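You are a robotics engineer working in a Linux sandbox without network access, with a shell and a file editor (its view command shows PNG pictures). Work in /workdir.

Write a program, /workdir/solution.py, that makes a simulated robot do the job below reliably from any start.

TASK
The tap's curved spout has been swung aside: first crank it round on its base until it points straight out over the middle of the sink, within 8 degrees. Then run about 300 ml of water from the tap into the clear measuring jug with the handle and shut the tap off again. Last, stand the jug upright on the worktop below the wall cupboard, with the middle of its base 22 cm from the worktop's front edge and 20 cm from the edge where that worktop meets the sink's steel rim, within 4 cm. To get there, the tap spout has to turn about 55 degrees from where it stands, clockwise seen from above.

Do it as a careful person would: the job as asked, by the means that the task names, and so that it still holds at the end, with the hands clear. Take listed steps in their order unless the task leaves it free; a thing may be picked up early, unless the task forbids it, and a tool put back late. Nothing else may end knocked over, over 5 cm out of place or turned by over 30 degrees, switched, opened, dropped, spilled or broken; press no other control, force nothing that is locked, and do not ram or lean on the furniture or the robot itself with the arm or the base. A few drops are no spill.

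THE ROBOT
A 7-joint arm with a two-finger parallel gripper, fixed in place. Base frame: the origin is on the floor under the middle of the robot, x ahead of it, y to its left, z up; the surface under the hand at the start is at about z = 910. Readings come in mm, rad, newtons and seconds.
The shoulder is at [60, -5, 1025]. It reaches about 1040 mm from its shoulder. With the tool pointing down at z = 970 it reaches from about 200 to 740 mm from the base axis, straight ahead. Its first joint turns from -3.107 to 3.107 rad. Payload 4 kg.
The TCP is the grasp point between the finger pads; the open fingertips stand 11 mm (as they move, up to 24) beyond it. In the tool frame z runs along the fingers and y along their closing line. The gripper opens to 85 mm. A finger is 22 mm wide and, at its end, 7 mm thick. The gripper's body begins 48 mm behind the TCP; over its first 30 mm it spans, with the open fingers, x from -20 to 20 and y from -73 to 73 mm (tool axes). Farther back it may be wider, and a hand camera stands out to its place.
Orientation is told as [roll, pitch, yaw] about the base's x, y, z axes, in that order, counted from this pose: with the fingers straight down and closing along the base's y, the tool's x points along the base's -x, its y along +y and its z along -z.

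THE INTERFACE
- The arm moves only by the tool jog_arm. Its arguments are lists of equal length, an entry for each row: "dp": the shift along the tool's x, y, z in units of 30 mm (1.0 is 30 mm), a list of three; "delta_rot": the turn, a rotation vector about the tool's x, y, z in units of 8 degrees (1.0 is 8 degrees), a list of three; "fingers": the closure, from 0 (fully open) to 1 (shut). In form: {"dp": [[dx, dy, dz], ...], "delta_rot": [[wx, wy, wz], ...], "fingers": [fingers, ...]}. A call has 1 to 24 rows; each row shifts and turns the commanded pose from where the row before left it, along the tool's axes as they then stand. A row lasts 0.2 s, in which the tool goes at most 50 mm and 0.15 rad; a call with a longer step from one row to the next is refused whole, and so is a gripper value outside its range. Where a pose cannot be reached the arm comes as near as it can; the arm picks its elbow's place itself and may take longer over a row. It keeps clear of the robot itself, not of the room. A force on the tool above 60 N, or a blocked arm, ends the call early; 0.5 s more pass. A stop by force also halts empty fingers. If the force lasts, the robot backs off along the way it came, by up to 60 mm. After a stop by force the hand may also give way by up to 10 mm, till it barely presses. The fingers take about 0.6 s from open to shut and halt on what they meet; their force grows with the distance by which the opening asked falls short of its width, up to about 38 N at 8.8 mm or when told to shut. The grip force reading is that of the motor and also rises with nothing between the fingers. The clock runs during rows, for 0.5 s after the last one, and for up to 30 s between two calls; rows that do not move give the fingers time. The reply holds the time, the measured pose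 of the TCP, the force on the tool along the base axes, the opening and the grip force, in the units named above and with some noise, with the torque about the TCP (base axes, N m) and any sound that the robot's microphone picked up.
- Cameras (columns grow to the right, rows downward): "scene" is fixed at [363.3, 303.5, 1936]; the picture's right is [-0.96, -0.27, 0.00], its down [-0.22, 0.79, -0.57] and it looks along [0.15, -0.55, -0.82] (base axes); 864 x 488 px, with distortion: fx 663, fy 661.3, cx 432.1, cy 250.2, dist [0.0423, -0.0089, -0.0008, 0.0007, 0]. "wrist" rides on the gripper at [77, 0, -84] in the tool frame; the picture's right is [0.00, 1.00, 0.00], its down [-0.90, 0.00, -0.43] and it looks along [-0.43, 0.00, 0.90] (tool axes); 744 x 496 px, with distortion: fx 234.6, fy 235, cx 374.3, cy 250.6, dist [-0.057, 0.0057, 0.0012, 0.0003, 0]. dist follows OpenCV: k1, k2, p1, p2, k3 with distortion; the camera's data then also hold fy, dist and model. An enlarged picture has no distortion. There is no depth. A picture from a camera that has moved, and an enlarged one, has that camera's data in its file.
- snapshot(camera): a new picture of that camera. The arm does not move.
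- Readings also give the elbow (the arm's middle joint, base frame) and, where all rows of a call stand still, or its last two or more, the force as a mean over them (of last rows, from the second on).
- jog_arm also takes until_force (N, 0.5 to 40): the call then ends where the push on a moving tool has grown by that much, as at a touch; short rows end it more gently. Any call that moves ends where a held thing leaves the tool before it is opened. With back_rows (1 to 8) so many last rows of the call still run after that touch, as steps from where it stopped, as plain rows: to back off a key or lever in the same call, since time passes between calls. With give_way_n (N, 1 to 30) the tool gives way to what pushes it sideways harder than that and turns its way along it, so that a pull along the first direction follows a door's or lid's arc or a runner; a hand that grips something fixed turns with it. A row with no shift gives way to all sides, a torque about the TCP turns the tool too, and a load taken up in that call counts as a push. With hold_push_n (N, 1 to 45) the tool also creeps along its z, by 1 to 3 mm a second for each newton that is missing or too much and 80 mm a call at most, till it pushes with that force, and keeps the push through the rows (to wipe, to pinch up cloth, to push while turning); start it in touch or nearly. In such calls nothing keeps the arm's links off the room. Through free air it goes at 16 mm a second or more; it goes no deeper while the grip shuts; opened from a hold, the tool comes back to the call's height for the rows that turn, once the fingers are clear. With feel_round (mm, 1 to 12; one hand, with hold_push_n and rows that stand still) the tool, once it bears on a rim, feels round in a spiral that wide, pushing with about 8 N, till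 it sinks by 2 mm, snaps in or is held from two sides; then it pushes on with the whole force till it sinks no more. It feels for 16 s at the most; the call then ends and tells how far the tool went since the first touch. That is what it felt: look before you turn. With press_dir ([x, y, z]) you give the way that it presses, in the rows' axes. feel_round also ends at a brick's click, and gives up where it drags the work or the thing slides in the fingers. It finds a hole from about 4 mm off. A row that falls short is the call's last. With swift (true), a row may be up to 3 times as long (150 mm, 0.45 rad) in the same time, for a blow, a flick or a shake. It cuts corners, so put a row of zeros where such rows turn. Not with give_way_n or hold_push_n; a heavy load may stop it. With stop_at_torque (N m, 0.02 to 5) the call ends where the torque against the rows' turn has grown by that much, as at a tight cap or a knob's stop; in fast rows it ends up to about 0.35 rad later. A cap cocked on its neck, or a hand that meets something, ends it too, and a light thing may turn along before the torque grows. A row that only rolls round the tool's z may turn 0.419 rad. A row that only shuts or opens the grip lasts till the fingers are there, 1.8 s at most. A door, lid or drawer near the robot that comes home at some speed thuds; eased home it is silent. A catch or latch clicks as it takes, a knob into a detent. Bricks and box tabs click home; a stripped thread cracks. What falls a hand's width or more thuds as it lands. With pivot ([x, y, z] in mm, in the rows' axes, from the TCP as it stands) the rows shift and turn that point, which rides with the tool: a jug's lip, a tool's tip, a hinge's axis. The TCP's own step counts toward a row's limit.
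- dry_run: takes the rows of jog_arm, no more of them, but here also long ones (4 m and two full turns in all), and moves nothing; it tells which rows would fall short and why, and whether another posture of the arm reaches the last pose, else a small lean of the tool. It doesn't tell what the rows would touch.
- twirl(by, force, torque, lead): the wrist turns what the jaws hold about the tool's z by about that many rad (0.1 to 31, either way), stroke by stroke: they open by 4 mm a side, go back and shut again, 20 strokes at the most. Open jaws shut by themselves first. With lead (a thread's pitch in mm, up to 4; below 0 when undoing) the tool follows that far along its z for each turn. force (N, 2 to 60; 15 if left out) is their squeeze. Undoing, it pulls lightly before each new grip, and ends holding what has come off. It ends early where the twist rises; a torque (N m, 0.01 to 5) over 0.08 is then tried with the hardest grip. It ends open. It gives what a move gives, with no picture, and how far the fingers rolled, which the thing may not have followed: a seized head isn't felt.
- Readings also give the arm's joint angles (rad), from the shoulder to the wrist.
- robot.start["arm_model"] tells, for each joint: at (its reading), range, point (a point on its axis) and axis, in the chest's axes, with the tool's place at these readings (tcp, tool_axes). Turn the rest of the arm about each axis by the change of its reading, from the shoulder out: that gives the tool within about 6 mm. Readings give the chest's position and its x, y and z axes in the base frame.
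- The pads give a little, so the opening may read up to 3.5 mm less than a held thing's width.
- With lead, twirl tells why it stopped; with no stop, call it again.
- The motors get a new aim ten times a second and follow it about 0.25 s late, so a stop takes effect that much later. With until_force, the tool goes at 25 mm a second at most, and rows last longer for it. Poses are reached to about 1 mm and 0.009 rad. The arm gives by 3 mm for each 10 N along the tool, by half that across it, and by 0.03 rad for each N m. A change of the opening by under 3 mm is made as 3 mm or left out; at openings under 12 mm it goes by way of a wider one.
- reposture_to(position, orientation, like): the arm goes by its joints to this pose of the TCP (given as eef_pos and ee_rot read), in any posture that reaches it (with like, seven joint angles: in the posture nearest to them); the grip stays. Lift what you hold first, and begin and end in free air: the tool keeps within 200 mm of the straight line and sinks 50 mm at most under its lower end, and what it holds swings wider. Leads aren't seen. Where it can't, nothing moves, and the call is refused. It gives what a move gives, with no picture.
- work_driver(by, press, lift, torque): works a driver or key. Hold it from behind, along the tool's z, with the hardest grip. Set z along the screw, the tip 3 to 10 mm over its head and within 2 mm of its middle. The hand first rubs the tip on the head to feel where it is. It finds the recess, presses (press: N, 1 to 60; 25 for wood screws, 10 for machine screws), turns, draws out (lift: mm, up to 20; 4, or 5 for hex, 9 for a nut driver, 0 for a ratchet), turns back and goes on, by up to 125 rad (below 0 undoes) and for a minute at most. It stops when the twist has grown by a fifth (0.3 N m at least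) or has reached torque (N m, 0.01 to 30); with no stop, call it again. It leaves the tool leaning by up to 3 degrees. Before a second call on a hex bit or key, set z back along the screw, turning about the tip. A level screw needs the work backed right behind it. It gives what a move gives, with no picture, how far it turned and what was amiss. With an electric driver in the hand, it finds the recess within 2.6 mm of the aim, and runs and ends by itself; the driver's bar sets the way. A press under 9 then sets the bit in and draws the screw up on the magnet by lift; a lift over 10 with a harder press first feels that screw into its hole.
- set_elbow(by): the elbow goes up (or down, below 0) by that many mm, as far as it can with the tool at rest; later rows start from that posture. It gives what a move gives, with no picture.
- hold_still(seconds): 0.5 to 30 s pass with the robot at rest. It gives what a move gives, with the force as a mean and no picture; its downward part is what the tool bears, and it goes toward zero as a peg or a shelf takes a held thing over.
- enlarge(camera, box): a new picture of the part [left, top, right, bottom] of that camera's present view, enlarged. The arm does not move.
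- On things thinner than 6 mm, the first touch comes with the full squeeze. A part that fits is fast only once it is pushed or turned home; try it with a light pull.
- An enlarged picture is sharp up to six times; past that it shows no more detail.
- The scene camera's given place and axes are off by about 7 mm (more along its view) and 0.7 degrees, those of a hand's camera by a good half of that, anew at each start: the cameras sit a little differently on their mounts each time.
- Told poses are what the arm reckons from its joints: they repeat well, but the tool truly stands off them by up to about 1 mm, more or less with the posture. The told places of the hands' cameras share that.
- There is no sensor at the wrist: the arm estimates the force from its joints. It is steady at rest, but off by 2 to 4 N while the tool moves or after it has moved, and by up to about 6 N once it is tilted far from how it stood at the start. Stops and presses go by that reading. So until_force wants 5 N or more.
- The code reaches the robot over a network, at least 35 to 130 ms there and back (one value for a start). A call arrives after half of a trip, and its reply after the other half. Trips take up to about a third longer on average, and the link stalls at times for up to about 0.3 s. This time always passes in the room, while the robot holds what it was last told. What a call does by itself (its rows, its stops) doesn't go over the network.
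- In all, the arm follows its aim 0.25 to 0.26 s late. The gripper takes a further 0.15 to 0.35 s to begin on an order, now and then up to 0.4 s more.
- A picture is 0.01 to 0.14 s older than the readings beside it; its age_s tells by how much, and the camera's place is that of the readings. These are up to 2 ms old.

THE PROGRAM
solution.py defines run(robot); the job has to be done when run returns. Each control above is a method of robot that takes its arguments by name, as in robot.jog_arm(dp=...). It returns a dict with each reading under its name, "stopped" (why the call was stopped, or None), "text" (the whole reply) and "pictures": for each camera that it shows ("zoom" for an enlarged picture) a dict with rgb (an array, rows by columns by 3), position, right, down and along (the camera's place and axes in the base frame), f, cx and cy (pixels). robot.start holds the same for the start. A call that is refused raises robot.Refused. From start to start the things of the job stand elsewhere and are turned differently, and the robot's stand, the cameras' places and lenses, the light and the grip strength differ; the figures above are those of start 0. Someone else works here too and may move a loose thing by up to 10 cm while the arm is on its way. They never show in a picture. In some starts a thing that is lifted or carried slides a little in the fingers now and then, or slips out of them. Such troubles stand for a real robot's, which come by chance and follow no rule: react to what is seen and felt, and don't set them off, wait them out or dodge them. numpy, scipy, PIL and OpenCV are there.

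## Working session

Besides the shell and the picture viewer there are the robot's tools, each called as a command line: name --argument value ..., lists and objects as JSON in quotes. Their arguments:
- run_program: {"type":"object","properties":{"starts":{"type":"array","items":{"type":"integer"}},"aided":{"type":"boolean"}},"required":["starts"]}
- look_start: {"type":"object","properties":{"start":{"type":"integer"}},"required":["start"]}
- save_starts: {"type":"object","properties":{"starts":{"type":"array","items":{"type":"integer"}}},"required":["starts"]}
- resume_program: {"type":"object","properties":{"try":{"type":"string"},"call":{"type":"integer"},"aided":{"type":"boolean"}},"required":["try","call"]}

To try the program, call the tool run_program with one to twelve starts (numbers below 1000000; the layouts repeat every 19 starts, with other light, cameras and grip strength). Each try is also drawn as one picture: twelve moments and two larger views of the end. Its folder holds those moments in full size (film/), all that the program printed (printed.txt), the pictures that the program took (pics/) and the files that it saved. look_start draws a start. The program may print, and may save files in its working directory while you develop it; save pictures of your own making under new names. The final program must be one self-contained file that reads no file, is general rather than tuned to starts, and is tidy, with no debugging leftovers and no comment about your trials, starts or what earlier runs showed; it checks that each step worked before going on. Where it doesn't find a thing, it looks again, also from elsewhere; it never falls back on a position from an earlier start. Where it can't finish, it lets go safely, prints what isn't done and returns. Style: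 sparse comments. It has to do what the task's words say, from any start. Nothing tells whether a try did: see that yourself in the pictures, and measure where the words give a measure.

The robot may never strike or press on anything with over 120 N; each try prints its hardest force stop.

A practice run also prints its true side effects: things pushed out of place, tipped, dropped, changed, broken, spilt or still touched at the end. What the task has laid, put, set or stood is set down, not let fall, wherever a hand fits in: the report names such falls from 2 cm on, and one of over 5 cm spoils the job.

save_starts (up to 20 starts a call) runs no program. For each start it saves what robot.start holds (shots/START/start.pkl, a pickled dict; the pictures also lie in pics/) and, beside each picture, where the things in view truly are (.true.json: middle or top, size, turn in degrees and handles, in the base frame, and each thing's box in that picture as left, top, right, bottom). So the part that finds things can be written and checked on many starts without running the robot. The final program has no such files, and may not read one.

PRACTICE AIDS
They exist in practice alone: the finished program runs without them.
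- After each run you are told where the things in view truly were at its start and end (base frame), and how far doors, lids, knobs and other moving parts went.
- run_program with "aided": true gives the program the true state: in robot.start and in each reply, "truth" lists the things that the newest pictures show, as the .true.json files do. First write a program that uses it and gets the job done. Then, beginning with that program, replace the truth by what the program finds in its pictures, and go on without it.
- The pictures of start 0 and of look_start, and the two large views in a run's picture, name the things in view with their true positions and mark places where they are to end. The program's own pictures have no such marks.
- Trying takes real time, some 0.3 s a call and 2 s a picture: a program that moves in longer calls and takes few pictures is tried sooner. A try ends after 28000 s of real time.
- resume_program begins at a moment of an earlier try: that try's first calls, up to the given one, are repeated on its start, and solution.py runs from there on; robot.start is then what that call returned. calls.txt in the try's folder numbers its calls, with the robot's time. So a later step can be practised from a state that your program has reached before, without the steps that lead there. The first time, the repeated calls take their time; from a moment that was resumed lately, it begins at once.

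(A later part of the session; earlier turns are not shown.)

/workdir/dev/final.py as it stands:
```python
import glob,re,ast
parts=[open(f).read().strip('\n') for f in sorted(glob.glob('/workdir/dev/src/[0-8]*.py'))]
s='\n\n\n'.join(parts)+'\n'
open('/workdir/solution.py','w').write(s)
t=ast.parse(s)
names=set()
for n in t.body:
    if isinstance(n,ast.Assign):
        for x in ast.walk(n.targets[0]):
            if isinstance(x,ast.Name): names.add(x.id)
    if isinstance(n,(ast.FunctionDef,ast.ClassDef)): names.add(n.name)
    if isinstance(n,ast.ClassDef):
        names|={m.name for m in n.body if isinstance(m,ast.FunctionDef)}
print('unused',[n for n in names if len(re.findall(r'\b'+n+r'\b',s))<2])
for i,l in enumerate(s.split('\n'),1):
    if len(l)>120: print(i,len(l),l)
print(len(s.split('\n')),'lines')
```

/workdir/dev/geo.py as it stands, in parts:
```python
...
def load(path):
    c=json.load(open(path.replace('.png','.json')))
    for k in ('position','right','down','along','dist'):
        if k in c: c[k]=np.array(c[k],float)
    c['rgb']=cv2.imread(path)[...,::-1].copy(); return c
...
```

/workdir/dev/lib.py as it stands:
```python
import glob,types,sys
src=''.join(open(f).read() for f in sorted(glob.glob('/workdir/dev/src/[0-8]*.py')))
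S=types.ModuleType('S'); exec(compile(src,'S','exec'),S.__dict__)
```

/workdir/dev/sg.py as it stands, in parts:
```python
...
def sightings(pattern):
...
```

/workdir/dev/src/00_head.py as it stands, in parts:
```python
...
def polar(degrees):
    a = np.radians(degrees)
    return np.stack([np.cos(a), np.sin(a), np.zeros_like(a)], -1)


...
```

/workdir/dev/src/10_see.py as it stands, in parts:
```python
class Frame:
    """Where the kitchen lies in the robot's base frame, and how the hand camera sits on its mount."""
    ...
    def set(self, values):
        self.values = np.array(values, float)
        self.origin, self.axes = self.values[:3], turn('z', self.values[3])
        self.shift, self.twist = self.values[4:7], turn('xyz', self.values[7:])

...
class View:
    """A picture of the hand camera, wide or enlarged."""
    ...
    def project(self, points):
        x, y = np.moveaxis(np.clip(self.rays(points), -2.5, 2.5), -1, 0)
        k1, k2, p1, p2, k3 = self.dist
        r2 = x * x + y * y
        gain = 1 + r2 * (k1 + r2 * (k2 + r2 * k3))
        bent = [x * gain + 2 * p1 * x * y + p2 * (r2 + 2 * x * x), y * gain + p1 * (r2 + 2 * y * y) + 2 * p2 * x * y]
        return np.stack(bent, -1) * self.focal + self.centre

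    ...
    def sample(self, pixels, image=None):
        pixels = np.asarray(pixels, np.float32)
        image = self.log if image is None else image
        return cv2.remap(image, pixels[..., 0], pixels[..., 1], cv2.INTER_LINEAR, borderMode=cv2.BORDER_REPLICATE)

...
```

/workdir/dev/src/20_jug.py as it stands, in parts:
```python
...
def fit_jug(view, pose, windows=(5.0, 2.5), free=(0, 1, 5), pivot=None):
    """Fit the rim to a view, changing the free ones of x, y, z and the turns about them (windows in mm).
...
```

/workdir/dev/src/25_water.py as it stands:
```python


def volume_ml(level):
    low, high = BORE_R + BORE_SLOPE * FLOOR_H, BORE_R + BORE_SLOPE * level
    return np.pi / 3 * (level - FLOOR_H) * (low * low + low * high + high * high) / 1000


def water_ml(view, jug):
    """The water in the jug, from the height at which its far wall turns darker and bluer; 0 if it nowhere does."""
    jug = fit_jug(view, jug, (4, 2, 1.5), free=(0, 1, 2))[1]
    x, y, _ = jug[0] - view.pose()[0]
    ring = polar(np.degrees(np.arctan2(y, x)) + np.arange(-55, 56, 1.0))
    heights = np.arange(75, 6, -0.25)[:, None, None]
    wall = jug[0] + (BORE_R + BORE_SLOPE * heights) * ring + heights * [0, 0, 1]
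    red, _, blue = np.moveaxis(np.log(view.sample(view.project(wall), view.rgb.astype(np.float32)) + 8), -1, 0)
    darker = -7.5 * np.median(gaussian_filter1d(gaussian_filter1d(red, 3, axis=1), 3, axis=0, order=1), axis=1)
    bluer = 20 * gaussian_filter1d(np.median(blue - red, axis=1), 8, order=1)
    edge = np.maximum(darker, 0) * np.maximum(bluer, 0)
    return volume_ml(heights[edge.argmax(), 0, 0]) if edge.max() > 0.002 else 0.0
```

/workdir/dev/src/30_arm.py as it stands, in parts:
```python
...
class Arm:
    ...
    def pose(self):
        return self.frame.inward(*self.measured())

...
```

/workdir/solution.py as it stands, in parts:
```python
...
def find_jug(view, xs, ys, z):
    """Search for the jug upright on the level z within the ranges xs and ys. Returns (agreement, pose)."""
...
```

run_program --starts '[7060,7042,7090,7003,7013,7027,7063,7048,7047,7076,7066,7029]'

```text
start 7060: the program ran to its end; ended at 216 s after 114 calls; force stops 0; side effects: none; picture: runs/029_start7060/film.png
truly, at the start (base frame, mm): tap spout middle [733.0, -94.0, 1182.0], turned to 55.0 degrees (shut 0.0, open 60.0); measuring jug middle [564.0, -449.0, 982.0], turned -169.0 degrees; right sink unit worktop top [538.0, -702.0, 910.0], turned -90.0 degrees
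truly, at the end (base frame, mm): tap spout middle [700.0, -29.0, 1182.0], turned to -0.5 degrees (shut 0.0, open 60.0); measuring jug middle [437.0, -494.0, 982.0], turned 166.0 degrees; right sink unit worktop top [538.0, -702.0, 910.0], turned -90.0 degrees; soap pump middle [719.0, -490.0, 1104.0], slid to -0.0 (shut 0.0, open 13.0); soap pump collar middle [728.0, -490.0, 997.0], turned 90.0 degrees; tap lever middle [778.0, -89.0, 982.0], turned to 0.0 degrees (shut 0.0, open 40.0)
truly, parts that move: tap spout turns from 0 (shut) to 60 (open) degrees: 55 at the start, -0.5 to 55 on the way, -0.5 at the end; tap lever turns from 0 (shut) to 40 (open) degrees: -0 at the start, -0 to 0.1 on the way, 0 at the end; soap pump slides from 0 (shut) to 13 (open) mm: -0 at the start, -0 to -0 on the way, -0 at the end
The jug holds 301 ml.
Done.
a55.0 m3.1|a1.0 m3.3|UNW|s20 +0.5|w124|w124|s20 +0.9|w255|w257|s9 +-0.0|w301|w301|a1.0 m3.2 none x0

start 7042: the program ran to its end; ended at 206 s after 114 calls; force stops 0; side effects: none; picture: runs/029_start7042/film.png
truly, at the start (base frame, mm): tap spout middle [733.0, -144.0, 1182.0], turned to 55.0 degrees (shut 0.0, open 60.0); measuring jug middle [504.0, -592.0, 982.0], turned -49.0 degrees; right sink unit worktop top [538.0, -752.0, 910.0], turned -90.0 degrees
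truly, at the end (base frame, mm): tap spout middle [700.0, -81.0, 1182.0], turned to 0.6 degrees (shut 0.0, open 60.0); measuring jug middle [453.0, -573.0, 982.0], turned -62.0 degrees; right sink unit worktop top [538.0, -752.0, 910.0], turned -90.0 degrees; soap pump middle [719.0, -540.0, 1104.0], slid to -0.0 (shut 0.0, open 13.0); soap pump collar middle [728.0, -540.0, 997.0], turned 90.0 degrees; tap lever middle [778.0, -139.0, 982.0], turned to -0.0 degrees (shut 0.0, open 40.0)
truly, parts that move: tap spout turns from 0 (shut) to 60 (open) degrees: 55 at the start, 0.6 to 55 on the way, 0.6 at the end; tap lever turns from 0 (shut) to 40 (open) degrees: -0 at the start, -0 to 0.1 on the way, -0 at the end; soap pump slides from 0 (shut) to 13 (open) mm: -0 at the start, -0 to -0 on the way, -0 at the end
The jug holds 305 ml.
Done.
a55.0 m2.8|UNW|a1.5 m3.8|s20 +-0.1|w116|w118|s20 +0.1|w235|w245|s12 +-0.1|w303|w307|a1.5 m3.8 none x0

start 7090: the program ran to its end; ended at 218 s after 115 calls; force stops 0; side effects: none; picture: runs/029_start7090/film.png
truly, at the start (base frame, mm): tap spout middle [733.0, -144.0, 1182.0], turned to 55.0 degrees (shut 0.0, open 60.0); measuring jug middle [317.0, -598.0, 982.0], turned 35.0 degrees; right sink unit worktop top [538.0, -752.0, 910.0], turned -90.0 degrees
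truly, at the end (base frame, mm): tap spout middle [700.0, -79.0, 1182.0], turned to -0.3 degrees (shut 0.0, open 60.0); measuring jug middle [448.0, -535.0, 982.0], turned 78.0 degrees; right sink unit worktop top [538.0, -752.0, 910.0], turned -90.0 degrees; soap pump middle [719.0, -540.0, 1104.0], slid to -0.0 (shut 0.0, open 13.0); soap pump collar middle [728.0, -540.0, 997.0], turned 90.0 degrees; tap lever middle [778.0, -139.0, 982.0], turned to 0.0 degrees (shut 0.0, open 40.0)
truly, parts that move: tap spout turns from 0 (shut) to 60 (open) degrees: 55 at the start, -0.3 to 55 on the way, -0.3 at the end; tap lever turns from 0 (shut) to 40 (open) degrees: -0 at the start, -0 to 0.1 on the way, 0 at the end; soap pump slides from 0 (shut) to 13 (open) mm: -0 at the start, -0 to -0 on the way, -0 at the end; top sink unit drawer slides from 0 (shut) to 475 (open) mm: 0 at the start, 0 to 0 on the way, 0 at the end
The jug holds 301 ml.
Done.
a55.0 m2.6|a1.0 m3.8|UNW|s20 +0.6|w124|w129|s19 +0.7|w257|w259|s9 +-0.0|w299|w303|a0.5 m3.4 none x0

start 7003: the program ran to its end; ended at 211 s after 114 calls; force stops 0; side effects: none; picture: runs/029_start7003/film.png
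truly, at the start (base frame, mm): tap spout middle [733.0, -94.0, 1182.0], turned to 55.0 degrees (shut 0.0, open 60.0); measuring jug middle [564.0, -449.0, 982.0], turned -169.0 degrees; right sink unit worktop top [538.0, -702.0, 910.0], turned -90.0 degrees
truly, at the end (base frame, mm): tap spout middle [700.0, -31.0, 1182.0], turned to 0.5 degrees (shut 0.0, open 60.0); measuring jug middle [435.0, -498.0, 982.0], turned 169.0 degrees; right sink unit worktop top [538.0, -702.0, 910.0], turned -90.0 degrees; soap pump middle [719.0, -490.0, 1104.0], slid to -0.0 (shut 0.0, open 13.0); soap pump collar middle [728.0, -490.0, 997.0], turned 90.0 degrees; tap lever middle [778.0, -90.0, 982.0], turned to 0.0 degrees (shut 0.0, open 40.0)
truly, parts that move: tap spout turns from 0 (shut) to 60 (open) degrees: 55 at the start, 0.5 to 55 on the way, 0.5 at the end; tap lever turns from 0 (shut) to 40 (open) degrees: -0 at the start, -0 to 0.1 on the way, 0 at the end; soap pump slides from 0 (shut) to 13 (open) mm: -0 at the start, -0 to -0 on the way, -0 at the end
The jug holds 298 ml.
Done.
a55.0 m2.5|a1.5 m3.5|UNW|s20 +0.5|w124|w127|s19 +0.8|w255|w255|s9 +-0.1|w297|w299|a1.5 m3.8 none x0

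start 7013: the program ran to its end; ended at 251 s after 135 calls; force stops 0; side effects: none; picture: runs/029_start7013/film.png
truly, at the start (base frame, mm): tap spout middle [733.0, -144.0, 1182.0], turned to 55.0 degrees (shut 0.0, open 60.0); measuring jug middle [382.0, -585.0, 982.0], turned -137.0 degrees; right sink unit worktop top [538.0, -752.0, 910.0], turned -90.0 degrees
truly, at the end (base frame, mm): tap spout middle [700.0, -82.0, 1182.0], turned to 1.5 degrees (shut 0.0, open 60.0); measuring jug middle [431.0, -570.0, 982.0], turned -124.0 degrees; right sink unit worktop top [538.0, -752.0, 910.0], turned -90.0 degrees; soap pump middle [719.0, -540.0, 1104.0], slid to -0.0 (shut 0.0, open 13.0); soap pump collar middle [728.0, -540.0, 997.0], turned 90.0 degrees; tap lever middle [778.0, -139.0, 982.0], turned to 0.0 degrees (shut 0.0, open 40.0)
truly, parts that move: tap spout turns from 0 (shut) to 60 (open) degrees: 55 at the start, 1.5 to 55 on the way, 1.5 at the end; tap lever turns from 0 (shut) to 40 (open) degrees: -0 at the start, -0 to 0.1 on the way, 0 at the end; soap pump slides from 0 (shut) to 13 (open) mm: -0 at the start, -0 to -0 on the way, -0 at the end
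The jug holds 300 ml.
Done.
a55.0 m2.5|UNW|a2.5 m3.7|SLID|UNW|s20 +-0.0|w112|w116|s20 +0.3|w239|w237|s12 +-0.0|w299|w301|a2.5 m3.6 none x1

start 7027: the program ran to its end; ended at 209 s after 114 calls; force stops 0; side effects: none; picture: runs/029_start7027/film.png
truly, at the start (base frame, mm): tap spout middle [691.0, 488.0, 1182.0], turned to 55.0 degrees (shut 0.0, open 60.0); measuring jug middle [775.0, 5.0, 982.0], turned 33.0 degrees; right sink unit worktop top [983.0, -81.0, 910.0], turned -45.0 degrees
truly, at the end (base frame, mm): tap spout middle [623.0, 509.0, 1182.0], turned to 0.5 degrees (shut 0.0, open 60.0); measuring jug middle [797.0, 2.0, 982.0], turned 8.0 degrees; right sink unit worktop top [983.0, -81.0, 910.0], turned -45.0 degrees; soap pump middle [961.0, 197.0, 1104.0], slid to -0.0 (shut 0.0, open 13.0); soap pump collar middle [967.0, 204.0, 997.0], turned 135.0 degrees; tap lever middle [720.0, 522.0, 982.0], turned to 0.0 degrees (shut 0.0, open 40.0)
truly, parts that move: tap spout turns from 0 (shut) to 60 (open) degrees: 55 at the start, 0.5 to 55 on the way, 0.5 at the end; tap lever turns from 0 (shut) to 40 (open) degrees: -0 at the start, -0 to -0 on the way, 0 at the end; soap pump slides from 0 (shut) to 13 (open) mm: -0 at the start, -0 to -0 on the way, -0 at the end
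The jug holds 295 ml.
Done.
a54.5 m2.8|a2.0 m4.2|UNW|s20 +0.4|w125|w131|s18 +-0.0|w239|w239|s12 +-0.2|w293|w297|a1.5 m3.6 none x0

start 7063: the program ran to its end; ended at 210 s after 117 calls; force stops 0; side effects: none; picture: runs/029_start7063/film.png
truly, at the start (base frame, mm): tap spout middle [733.0, -144.0, 1182.0], turned to 55.0 degrees (shut 0.0, open 60.0); measuring jug middle [309.0, -493.0, 982.0], turned 43.0 degrees; right sink unit worktop top [538.0, -752.0, 910.0], turned -90.0 degrees
truly, at the end (base frame, mm): tap spout middle [700.0, -80.0, 1182.0], turned to 0.2 degrees (shut 0.0, open 60.0); measuring jug middle [448.0, -531.0, 982.0], turned 81.0 degrees; right sink unit worktop top [538.0, -752.0, 910.0], turned -90.0 degrees; soap pump middle [719.0, -540.0, 1104.0], slid to -0.0 (shut 0.0, open 13.0); soap pump collar middle [728.0, -540.0, 997.0], turned 90.0 degrees; tap lever middle [778.0, -139.0, 982.0], turned to 0.0 degrees (shut 0.0, open 40.0)
truly, parts that move: tap spout turns from 0 (shut) to 60 (open) degrees: 55 at the start, 0.2 to 55 on the way, 0.2 at the end; tap lever turns from 0 (shut) to 40 (open) degrees: -0 at the start, -0 to 0.1 on the way, 0 at the end; soap pump slides from 0 (shut) to 13 (open) mm: -0 at the start, -0 to -0 on the way, -0 at the end; top sink unit drawer slides from 0 (shut) to 475 (open) mm: 0 at the start, 0 to 0 on the way, 0 at the end
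The jug holds 293 ml.
Done.
a54.5 m2.7|UNW|a1.5 m3.6|s20 +-0.2|w124|w118|s20 +0.0|w207|w237|w203|s10 +-0.1|w299|w287|a1.5 m3.8 none x0

start 7048: the program ran to its end; ended at 244 s after 138 calls; force stops 0; side effects: none; picture: runs/029_start7048/film.png
truly, at the start (base frame, mm): tap spout middle [656.0, 452.0, 1182.0], turned to 55.0 degrees (shut 0.0, open 60.0); measuring jug middle [636.0, -74.0, 982.0], turned 43.0 degrees; right sink unit worktop top [948.0, -116.0, 910.0], turned -45.0 degrees
truly, at the end (base frame, mm): tap spout middle [587.0, 474.0, 1182.0], turned to -0.1 degrees (shut 0.0, open 60.0); measuring jug middle [753.0, -42.0, 982.0], turned -41.0 degrees; right sink unit worktop top [948.0, -116.0, 910.0], turned -45.0 degrees; soap pump middle [926.0, 162.0, 1104.0], slid to -0.0 (shut 0.0, open 13.0); soap pump collar middle [932.0, 168.0, 997.0], turned 135.0 degrees; tap lever middle [684.0, 487.0, 982.0], turned to 0.0 degrees (shut 0.0, open 40.0)
truly, parts that move: tap spout turns from 0 (shut) to 60 (open) degrees: 55 at the start, -0.1 to 55 on the way, -0.1 at the end; tap lever turns from 0 (shut) to 40 (open) degrees: -0 at the start, -0 to 0.1 on the way, 0 at the end; soap pump slides from 0 (shut) to 13 (open) mm: -0 at the start, -0 to -0 on the way, -0 at the end; top sink unit drawer slides from 0 (shut) to 475 (open) mm: 0 at the start, 0 to 0 on the way, 0 at the end
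The jug holds 305 ml.
Done.
a54.5 m2.8|a1.5 m4.0|UNW|s20 +0.1|w131|w101|w125|s18 +0.1|w213|w245|w243|s11 +-0.1|w309|w301|a1.5 m3.7 none x0

start 7047: the program ran to its end; ended at 241 s after 128 calls; force stops 0; side effects: none; picture: runs/029_start7047/film.png
truly, at the start (base frame, mm): tap spout middle [783.0, 56.0, 1182.0], turned to 55.0 degrees (shut 0.0, open 60.0); measuring jug middle [610.0, -491.0, 982.0], turned -12.0 degrees; right sink unit worktop top [588.0, -552.0, 910.0], turned -90.0 degrees
truly, at the end (base frame, mm): tap spout middle [750.0, 119.0, 1182.0], turned to 0.8 degrees (shut 0.0, open 60.0); measuring jug middle [513.0, -356.0, 982.0], turned -40.0 degrees; right sink unit worktop top [588.0, -552.0, 910.0], turned -90.0 degrees; soap pump middle [769.0, -340.0, 1104.0], slid to -0.0 (shut 0.0, open 13.0); soap pump collar middle [778.0, -340.0, 997.0], turned 90.0 degrees; tap lever middle [828.0, 60.0, 982.0], turned to 0.0 degrees (shut 0.0, open 40.0)
truly, parts that move: tap spout turns from 0 (shut) to 60 (open) degrees: 55 at the start, 0.7 to 55 on the way, 0.8 at the end; tap lever turns from 0 (shut) to 40 (open) degrees: -0 at the start, -0 to -0 on the way, 0 at the end; soap pump slides from 0 (shut) to 13 (open) mm: -0 at the start, -0 to -0 on the way, -0 at the end
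The jug holds 303 ml.
Done.
a55.0 m3.0|UNW|a1.5 m3.7|UNW|MOVED|s20 +0.4|w122|w118|s20 +-0.1|w239|w243|s12 +-0.1|w303|w303|a1.5 m4.0 none x0

start 7076: the program ran to its end; ended at 213 s after 114 calls; force stops 0; side effects: none; picture: runs/029_start7076/film.png
truly, at the start (base frame, mm): tap spout middle [733.0, -144.0, 1182.0], turned to 55.0 degrees (shut 0.0, open 60.0); measuring jug middle [490.0, -507.0, 982.0], turned 18.0 degrees; right sink unit worktop top [538.0, -752.0, 910.0], turned -90.0 degrees
truly, at the end (base frame, mm): tap spout middle [700.0, -80.0, 1182.0], turned to -0.2 degrees (shut 0.0, open 60.0); measuring jug middle [460.0, -558.0, 982.0], turned -33.0 degrees; right sink unit worktop top [538.0, -752.0, 910.0], turned -90.0 degrees; soap pump middle [719.0, -540.0, 1104.0], slid to -0.0 (shut 0.0, open 13.0); soap pump collar middle [728.0, -540.0, 997.0], turned 90.0 degrees; tap lever middle [778.0, -139.0, 982.0], turned to 0.0 degrees (shut 0.0, open 40.0)
truly, parts that move: tap spout turns from 0 (shut) to 60 (open) degrees: 55 at the start, -0.2 to 55 on the way, -0.2 at the end; tap lever turns from 0 (shut) to 40 (open) degrees: -0 at the start, -0 to 0.3 on the way, 0 at the end; soap pump slides from 0 (shut) to 13 (open) mm: -0 at the start, -0 to -0 on the way, -0 at the end
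The jug holds 298 ml.
Done.
a54.0 m2.6|a1.5 m3.2|UNW|s20 +0.3|w129|w135|s18 +0.3|w243|w249|s10 +-0.1|w297|w299|a0.5 m3.7 none x0

start 7066: the program ran to its end; ended at 244 s after 132 calls; force stops 0; side effects: none; picture: runs/029_start7066/film.png
truly, at the start (base frame, mm): tap spout middle [783.0, 56.0, 1182.0], turned to 55.0 degrees (shut 0.0, open 60.0); measuring jug middle [610.0, -491.0, 982.0], turned -12.0 degrees; right sink unit worktop top [588.0, -552.0, 910.0], turned -90.0 degrees
truly, at the end (base frame, mm): tap spout middle [750.0, 121.0, 1182.0], turned to -0.6 degrees (shut 0.0, open 60.0); measuring jug middle [525.0, -343.0, 982.0], turned -1.0 degrees; right sink unit worktop top [588.0, -552.0, 910.0], turned -90.0 degrees; soap pump middle [769.0, -340.0, 1104.0], slid to -0.0 (shut 0.0, open 13.0); soap pump collar middle [778.0, -340.0, 997.0], turned 90.0 degrees; tap lever middle [828.0, 61.0, 982.0], turned to 0.0 degrees (shut 0.0, open 40.0)
truly, parts that move: tap spout turns from 0 (shut) to 60 (open) degrees: 55 at the start, -0.6 to 55 on the way, -0.6 at the end; tap lever turns from 0 (shut) to 40 (open) degrees: -0 at the start, -0 to 0.2 on the way, 0 at the end; soap pump slides from 0 (shut) to 13 (open) mm: -0 at the start, -0 to -0 on the way, -0 at the end
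The jug holds 309 ml.
Done.
a55.0 m2.9|UNW|a0.0 m3.7|UNW|SLID|s20 +0.4|w133|w127|s18 +-0.2|w235|w243|s11 +-0.2|w309|w309|a0.5 m3.0 none x0

start 7029: the program ran to its end; ended at 242 s after 130 calls; force stops 0; side effects: none; picture: runs/029_start7029/film.png
truly, at the start (base frame, mm): tap spout middle [656.0, 452.0, 1182.0], turned to 55.0 degrees (shut 0.0, open 60.0); measuring jug middle [636.0, -74.0, 982.0], turned 43.0 degrees; right sink unit worktop top [948.0, -116.0, 910.0], turned -45.0 degrees
truly, at the end (base frame, mm): tap spout middle [588.0, 473.0, 1182.0], turned to 0.9 degrees (shut 0.0, open 60.0); measuring jug middle [747.0, -47.0, 982.0], turned -49.0 degrees; right sink unit worktop top [948.0, -116.0, 910.0], turned -45.0 degrees; soap pump middle [926.0, 162.0, 1104.0], slid to -0.0 (shut 0.0, open 13.0); soap pump collar middle [932.0, 168.0, 997.0], turned 135.0 degrees; tap lever middle [684.0, 487.0, 982.0], turned to 0.0 degrees (shut 0.0, open 40.0)
truly, parts that move: tap spout turns from 0 (shut) to 60 (open) degrees: 55 at the start, 0.9 to 55 on the way, 0.9 at the end; tap lever turns from 0 (shut) to 40 (open) degrees: -0 at the start, -0 to -0 on the way, 0 at the end; soap pump slides from 0 (shut) to 13 (open) mm: -0 at the start, -0 to -0 on the way, -0 at the end; top sink unit drawer slides from 0 (shut) to 475 (open) mm: 0 at the start, 0 to 0 on the way, 0 at the end
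The jug holds 308 ml.
Done.
a55.0 m3.4|a2.0 m3.0|UNW|s20 +0.2|w125|w120|s20 +0.3|w233|w245|s12 +-0.0|w307|w309|SLID|a2.0 m4.0 none x0
```

```bash
cd /workdir/dev; cat > w1.py <<'E'
import glob,pickle,numpy as np,cv2,sys
from lib import S
from scipy.ndimage import gaussian_filter1d
def wcases(pattern):
    for d in sorted(glob.glob('/workdir/runs/'+pattern)):
        try: R=pickle.load(open(d+'/rec.pkl','rb'))
        except Exception: continue
        dose=0
        for i,e in enumerate(R):
            if e[1]=='jog_arm' and len(e[2]['dp'])==24 and e[2]['fingers'][0]==1 and e[3]['finger_gap']>7.5 and e[3]['finger_gap']<16 and np.abs(e[2]['dp'][10]).max()<1e-6: dose+=1
            if e[0]=='water' and e[1]=='note':
                sn=R[i-1]; F=S.Frame(); F.set(e[3]['frame'])
                yield d.split('/')[-1],dose,S.View(sn[3]['pictures']['zoom'],F,sn[4]['finger_gap']),e[3]['jug']
def unroll(view,jug):
    jug=S.fit_jug(view,jug,(4,2,1.5),free=(0,1,2))[1]
    x,y,_=jug[0]-view.pose()[0]
    ring=S.polar(np.degrees(np.arctan2(y,x))+np.arange(-55,56,1.0)); heights=np.arange(75,6,-0.25)[:,None,None]
    wall=jug[0]+(S.BORE_R+S.BORE_SLOPE*heights)*ring+heights*[0,0,1]
    return view.sample(view.project(wall),view.rgb.astype(np.float32)),heights[:,0,0],jug
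if __name__=='__main__':
    ims=[]
    for pat in sys.argv[1:]:
        row=[]
        for n,dose,v,j in wcases(pat):
            im,h,j2=unroll(v,j); ml=S.water_ml(v,j)
            lo,hi=np.percentile(im,[1,99]); im=np.clip((im-lo)/(hi-lo)*255,0,255).astype(np.uint8)[...,::-1]; im=cv2.resize(im,None,fx=1.6,fy=1)
            im=np.ascontiguousarray(im); k=np.abs(S.volume_ml(h)-ml).argmin(); cv2.line(im,(0,k),(14,k),(0,0,255),1); cv2.putText(im,'%d %.0f z%.0f'%(dose,ml,j2[0][2]),(2,12),0,.45,(0,255,255)); row.append(im)
        row+=[row[0]*0]*(8-len(row)); ims.append(np.hstack(row[:8]))
    cv2.imwrite('/workdir/view/w1.png',np.vstack(ims))
E
python3 w1.py 029_start7063 029_start7048 028_start8707
```

```text
(no output)
```

View /workdir/view/w1.png

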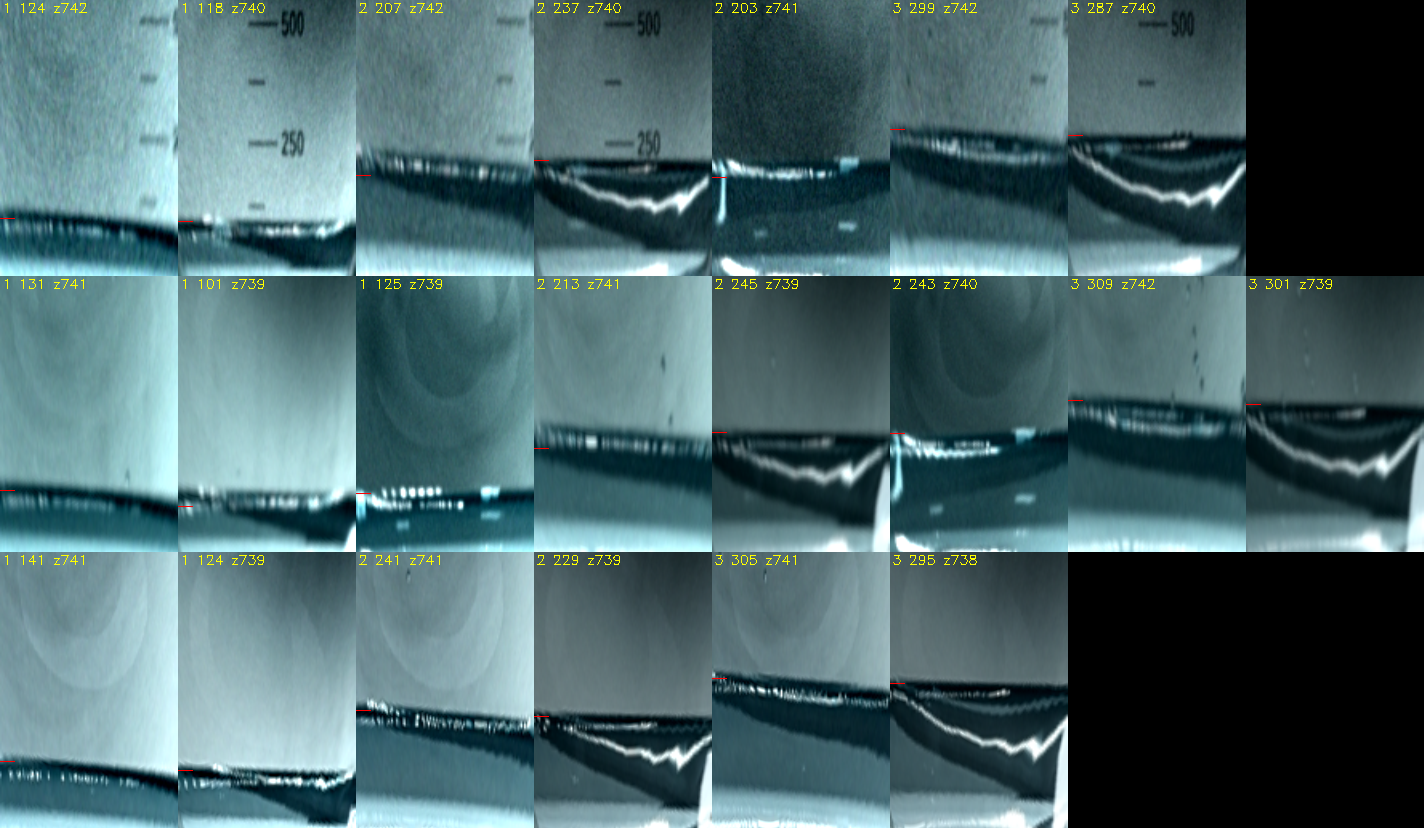

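```bash
cd /workdir/dev; cat > w2.py <<'E'
from w1 import *
out=[]
for pat in ('017*','018*','019*','021*','027*','028*','029*'):
    for n,dose,v,j in wcases(pat):
        im,h,j2=unroll(v,j); out.append((n,dose,im,h,j2[0][2],v.pose()[0]))
pickle.dump(out,open('walls.pkl','wb')); print(len(out))
E
OMP_NUM_THREADS=1 python3 w2.py
cat > w3.py <<'E'
import pickle,numpy as np,collections
from lib import S
from scipy.ndimage import gaussian_filter1d as g, minimum_filter1d
W=pickle.load(open('walls.pkl','rb'))
def read(im,h,n=0,top=0,pre=3):
    red,_,blue=np.moveaxis(np.log(im+8),-1,0)
    r=g(red,pre,axis=1)
    if n: r=minimum_filter1d(r,n,axis=0,origin=(n-1)//2,mode='nearest')
    darker=-7.5*np.median(g(r,3,axis=0,order=1),axis=1)
    bluer=20*g(np.median(blue-red,axis=1),8,order=1)
    edge=np.maximum(darker,0)*np.maximum(bluer,0)
    k=edge.argmax()
    if top:
        c=[i for i in range(max(1,k-26),k) if darker[i]>darker[i-1] and darker[i]>=darker[i+1] and darker[i]>top*darker[k]]
        if c: k=c[0]
    return (S.volume_ml(h[k]) if edge.max()>0.002 else 0),edge.max()
if __name__=='__main__':
  for kw in ({},{'n':21},{'n':29},{'top':.3},{'n':21,'top':.3},{'n':21,'top':.5},{'n':25,'pre':1}):
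    G=collections.defaultdict(list); E=[]
    for n,dose,im,h,z,p in W:
        ml,e=read(im,h,**kw); G[n,dose].append(round(ml)); E.append(e)
    sp=np.array([np.ptp(v) for v in G.values() if len(v)>1])
    print(kw,len(sp),'mean %.1f'%sp.mean(),'emin',np.sort(E)[:4].round(3),[(k[0][4:],k[1],v) for k,v in G.items() if np.ptp(v)>16])
E
python3 w3.py
```

```text
461
{} 211 mean 11.0 emin [0.007 0.008 0.009 0.01 ] [('start21', 1, [127, 127, 255, 253, 305, 307]), ('start23', 1, [133, 139, 255, 263, 299, 301]), ('start25', 2, [249, 249, 315, 307]), ('start27', 2, [253, 259, 307, 307]), ('start28', 1, [135, 141, 237, 245, 291, 297]), ('start29', 2, [265, 263, 317, 317]), ('start30', 2, [243, 253, 330, 332]), ('start31', 2, [235, 241, 303, 307]), ('start33', 1, [133, 127, 249, 245, 309, 303]), ('start34', 1, [129, 131, 261, 261, 307, 305]), ('start35', 1, [125, 124, 245, 245, 295, 297]), ('start36', 2, [239, 227, 303, 309]), ('start8707', 1, [141, 124]), ('start7048', 1, [131, 101, 125]), ('start7048', 2, [213, 245, 243]), ('start7063', 2, [207, 237, 203])]
{'n': 21} 211 mean 10.6 emin [0.006 0.008 0.009 0.011] [('start21', 1, [125, 125, 253, 251, 305, 303]), ('start23', 1, [133, 137, 255, 261, 299, 301]), ('start25', 2, [247, 247, 313, 307]), ('start27', 2, [253, 257, 305, 307]), ('start28', 1, [133, 141, 235, 243, 291, 295]), ('start29', 2, [265, 263, 315, 315]), ('start30', 2, [243, 253, 328, 330]), ('start31', 2, [233, 241, 303, 307]), ('start33', 1, [133, 125, 249, 245, 307, 303]), ('start34', 1, [129, 131, 261, 259, 307, 305]), ('start35', 1, [125, 125, 239, 245, 293, 297]), ('start36', 2, [237, 225, 303, 307])]
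{'n': 29} 211 mean 10.7 emin [0.006 0.008 0.009 0.011] [('start21', 1, [125, 125, 253, 251, 305, 303]), ('start23', 1, [133, 137, 255, 261, 299, 301]), ('start25', 2, [247, 247, 313, 307]), ('start27', 2, [253, 257, 305, 307]), ('start28', 1, [133, 141, 235, 243, 291, 295]), ('start29', 2, [265, 263, 315, 315]), ('start30', 2, [243, 253, 328, 330]), ('start31', 2, [233, 241, 303, 307]), ('start33', 1, [133, 125, 249, 245, 307, 303]), ('start34', 1, [129, 131, 261, 259, 307, 305]), ('start35', 1, [125, 125, 241, 245, 293, 297]), ('start36', 2, [237, 223, 303, 307]), ('start8707', 1, [141, 122])]
{'top': 0.3} 211 mean 11.2 emin [0.007 0.008 0.009 0.01 ] [('start21', 1, [127, 127, 255, 253, 305, 307]), ('start23', 1, [133, 139, 255, 263, 299, 301]), ('start25', 2, [261, 249, 315, 307]), ('start27', 2, [259, 259, 307, 307]), ('start28', 1, [135, 141, 237, 245, 291, 297]), ('start29', 2, [265, 263, 317, 317]), ('start30', 2, [253, 253, 334, 332]), ('start31', 2, [235, 241, 303, 307]), ('start33', 1, [133, 127, 249, 245, 309, 303]), ('start34', 1, [129, 131, 261, 261, 307, 305]), ('start35', 1, [125, 131, 245, 245, 295, 297]), ('start36', 2, [239, 227, 303, 309]), ('start8707', 1, [141, 124]), ('start7063', 1, [135, 118]), ('start7063', 2, [251, 237, 203])]
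{'n': 21, 'top': 0.3} 211 mean 11.0 emin [0.006 0.008 0.009 0.011] [('start21', 1, [125, 125, 253, 251, 305, 303]), ('start23', 1, [133, 137, 255, 261, 299, 301]), ('start25', 2, [247, 247, 313, 307]), ('start27', 2, [257, 257, 305, 307]), ('start28', 1, [133, 141, 235, 243, 291, 295]), ('start29', 2, [265, 263, 315, 315]), ('start30', 2, [243, 253, 328, 330]), ('start31', 2, [233, 241, 303, 307]), ('start33', 1, [133, 125, 249, 245, 307, 303]), ('start34', 1, [129, 131, 261, 259, 307, 305]), ('start35', 1, [125, 125, 243, 245, 293, 297]), ('start36', 2, [237, 225, 303, 307]), ('start8707', 1, [141, 122])]
{'n': 21, 'top': 0.5} 211 mean 11.0 emin [0.006 0.008 0.009 0.011] [('start21', 1, [125, 125, 253, 251, 305, 303]), ('start23', 1, [133, 137, 255, 261, 299, 301]), ('start25', 2, [247, 247, 313, 307]), ('start27', 2, [257, 257, 305, 307]), ('start28', 1, [133, 141, 235, 243, 291, 295]), ('start29', 2, [265, 263, 315, 315]), ('start30', 2, [243, 253, 328, 330]), ('start31', 2, [233, 241, 303, 307]), ('start33', 1, [133, 125, 249, 245, 307, 303]), ('start34', 1, [129, 131, 261, 259, 307, 305]), ('start35', 1, [125, 125, 243, 245, 293, 297]), ('start36', 2, [237, 225, 303, 307]), ('start8707', 1, [141, 122])]
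{'n': 25, 'pre': 1} 211 mean 10.4 emin [0.006 0.007 0.009 0.011] [('start21', 1, [125, 124, 253, 251, 305, 305]), ('start23', 1, [133, 137, 255, 261, 299, 301]), ('start25', 2, [247, 247, 311, 307]), ('start27', 2, [255, 257, 305, 307]), ('start28', 1, [133, 141, 237, 243, 291, 295]), ('start29', 2, [263, 263, 315, 315]), ('start30', 2, [247, 253, 328, 330]), ('start31', 2, [233, 241, 303, 307]), ('start33', 1, [133, 125, 247, 245, 307, 303]), ('start34', 1, [129, 131, 257, 259, 307, 305]), ('start35', 1, [125, 125, 241, 243, 293, 297]), ('start36', 2, [237, 225, 303, 307])]
```

```bash
cd /workdir/dev; python3 - <<'E'
p='src/25_water.py'; s=open(p).read()
old="    darker = -7.5 * np.median(gaussian_filter1d(gaussian_filter1d(red, 3, axis=1), 3, axis=0, order=1), axis=1)\n"
new="""    shade = minimum_filter1d(gaussian_filter1d(red, 3, axis=1), 21, axis=0, origin=10)  # covers glints below the edge
    darker = -7.5 * np.median(gaussian_filter1d(shade, 3, axis=0, order=1), axis=1)
"""
assert old in s
open(p,'w').write(s.replace(old,new))
p='src/00_head.py'; s=open(p).read()
open(p,'w').write(s.replace("import gaussian_filter1d","import gaussian_filter1d, minimum_filter1d"))
E
python3 - <<'E'
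import sys; sys.path.insert(0,'/workdir/dev')
from w1 import *
for pat in ('029_start7063','029_start7048','027_start5004'):
    print([(d,round(S.water_ml(v,j))) for n,d,v,j in wcases(pat)])
# an empty jug must read 0
import sg
r=[]
for pat in ('029_start7063','029_start7048','027_start5004','029_start7027','029_start7060','029_start7076'):
    for n,k,reg,v,z in sg.sightings(pat):
        if reg is S.SINK and z is not None:
            q,j=S.find_jug(v,*reg); r.append(round(S.water_ml(z,j))); break
print('empty',r)
E
python3 final.py; sed -n '/^def viewpoint/,/^    def measure_spout/p' ../solution.py | head -90
```

```text
[(1, 120), (1, 116), (2, 235), (2, 237), (2, 235), (3, 297), (3, 285)]
[(1, 131), (1, 127), (1, 122), (2, 245), (2, 243), (2, 241), (3, 305), (3, 301)]
[(1, 116), (1, 118), (2, 235), (2, 239), (3, 303), (3, 303)]
empty [0, 0, 0, 0, 0, 0]
unused []
969 lines
def viewpoint(x, y, z, yaw, tilt):
    return np.array([x, y, z], float), hand(yaw, tilt)


FIRST_VIEW = viewpoint(-400, 0, 1250, 0, 25)
SPOUT_VIEWS = [viewpoint(-350, 30, 1230, -15, 45), viewpoint(-320, -190, 1230, 5, 45),
               viewpoint(-360, -80, 1180, 0, 45)]
WORKTOP_VIEWS = [viewpoint(-420, -250, 1200, -40, 35), viewpoint(-380, -400, 1190, -50, 28),
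                 viewpoint(-470, -400, 1180, -15, 40)]
SINK_VIEWS = [viewpoint(-360, -40, 1000, 0, 20), viewpoint(-300, -160, 970, 20, 30), viewpoint(-370, 70, 980, -15, 15),
              viewpoint(-370, 0, 1080, 0, 15)]
WORKTOP = (FRONT_X, -60), (-860, -RIM_Y), TOP_Z
SINK = (BOWL_X[0] + 50, BOWL_X[1] - 50), (50 - BOWL_Y, BOWL_Y - 50), SINK_Z
NARROW_GAP, WIDE_GAP = 38.0, 60.0

# One stroke of the lever, row by row, as shares of its widest angle. Water runs beyond DEAD_ANGLE.
STROKE = np.r_[0.25, 0.5, 0.75, np.ones(17), 0.7, 0.4, 0.1]
WIDEST, DEAD_ANGLE, PRESSED_SHUT = 20.0, 3.5, -3.5
ML_PER_DEGREE, TOP_UP_ML = 7.5, 55.0


def spout_grip(angle):
    return SPOUT_REACH * polar(180 + angle) + [0, 0, 1152], hand(angle - 30, 52)


def lever_grip(angle, axes):
    swing = turn('y', -angle)
    return LEVER_PIVOT + swing @ LEVER_GRIP, swing @ turn('x', LEVER_LEAN) @ axes


class Job:
    def __init__(self, robot):
        self.robot, self.frame = robot, Frame()
        self.arm, self.plan = Arm(robot, self.frame), Planner(self.frame)
        self.jug = None  # the jug's pose while it stands
        self.grip = None  # the tool's pose in the jug's frame while it is held
        self.doubts, self.blocks = 0, 0

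    def travel(self, pose, to_work=False):
        """Move the empty hand. Work wants the upper arm leaning forward, where the first joint is far from its ends."""
        if self.arm.move(*self.plan.route(self.arm.pose(), pose, self.jug)):
            if abs(self.arm.joints[2]) < 2.5 and (self.arm.joints[1] > 0.05 or not to_work):
                return
        home = self.plan.home()
        self.arm.go(*self.plan.route(self.arm.pose(), home, self.jug))
        self.arm.raise_elbow()
        self.arm.reposture(home)
        self.arm.go(*self.plan.route(home, pose, self.jug))

    def look_from(self, pose):
        self.travel(pose)
        return self.arm.look()

    def reach_in(self, pose):
        return self.arm.move(pose, speed=25, until_force=8)

    def let_go(self, gap):
        self.arm.set_gap(gap)
        self.arm.go(backed(self.arm.pose(), APPROACH), speed=80)

    def survey(self):
        """Find the kitchen frame. Returns the views of the spout taken on the way."""
        picture, (place, axes) = self.robot.start['pictures']['wrist'], self.arm.measured()
        for swivel in (40, -40, 80, -80, None):
            self.frame.set(find_kitchen(picture, place[:2]).values)
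            views = [View(picture, self.frame)]
            if refine_frame(self.frame, views, (8, 4, 2.5)) > 0.7:
                break
            if swivel is None:
                raise Trouble('the sink was not found')
            self.arm.move(self.frame.inward(place + [0, 0, 20], turn('z', swivel) @ axes))
            picture = self.robot.snapshot(camera='wrist')['pictures']['wrist']
        self.arm.reposture(FIRST_VIEW)
        views.append(self.arm.look())
        agreement, first = refine_frame(self.frame, views, (8, 4, 2.5)), self.frame.values
        if agreement < 0.85:
            self.frame.set(find_kitchen(views[1].picture, self.arm.measured()[0][:2]).values)
            if refine_frame(self.frame, views, (8, 4, 2.5)) < agreement:
                self.frame.set(first)
        views += [self.look_from(pose) for pose in SPOUT_VIEWS[:2]]
        if refine_frame(self.frame, views, (6, 4, 2.5)) < 0.7:
            raise Trouble('the pictures of the sink do not agree')
        return views[2:]

    def measure_spout(self, views=None):
```

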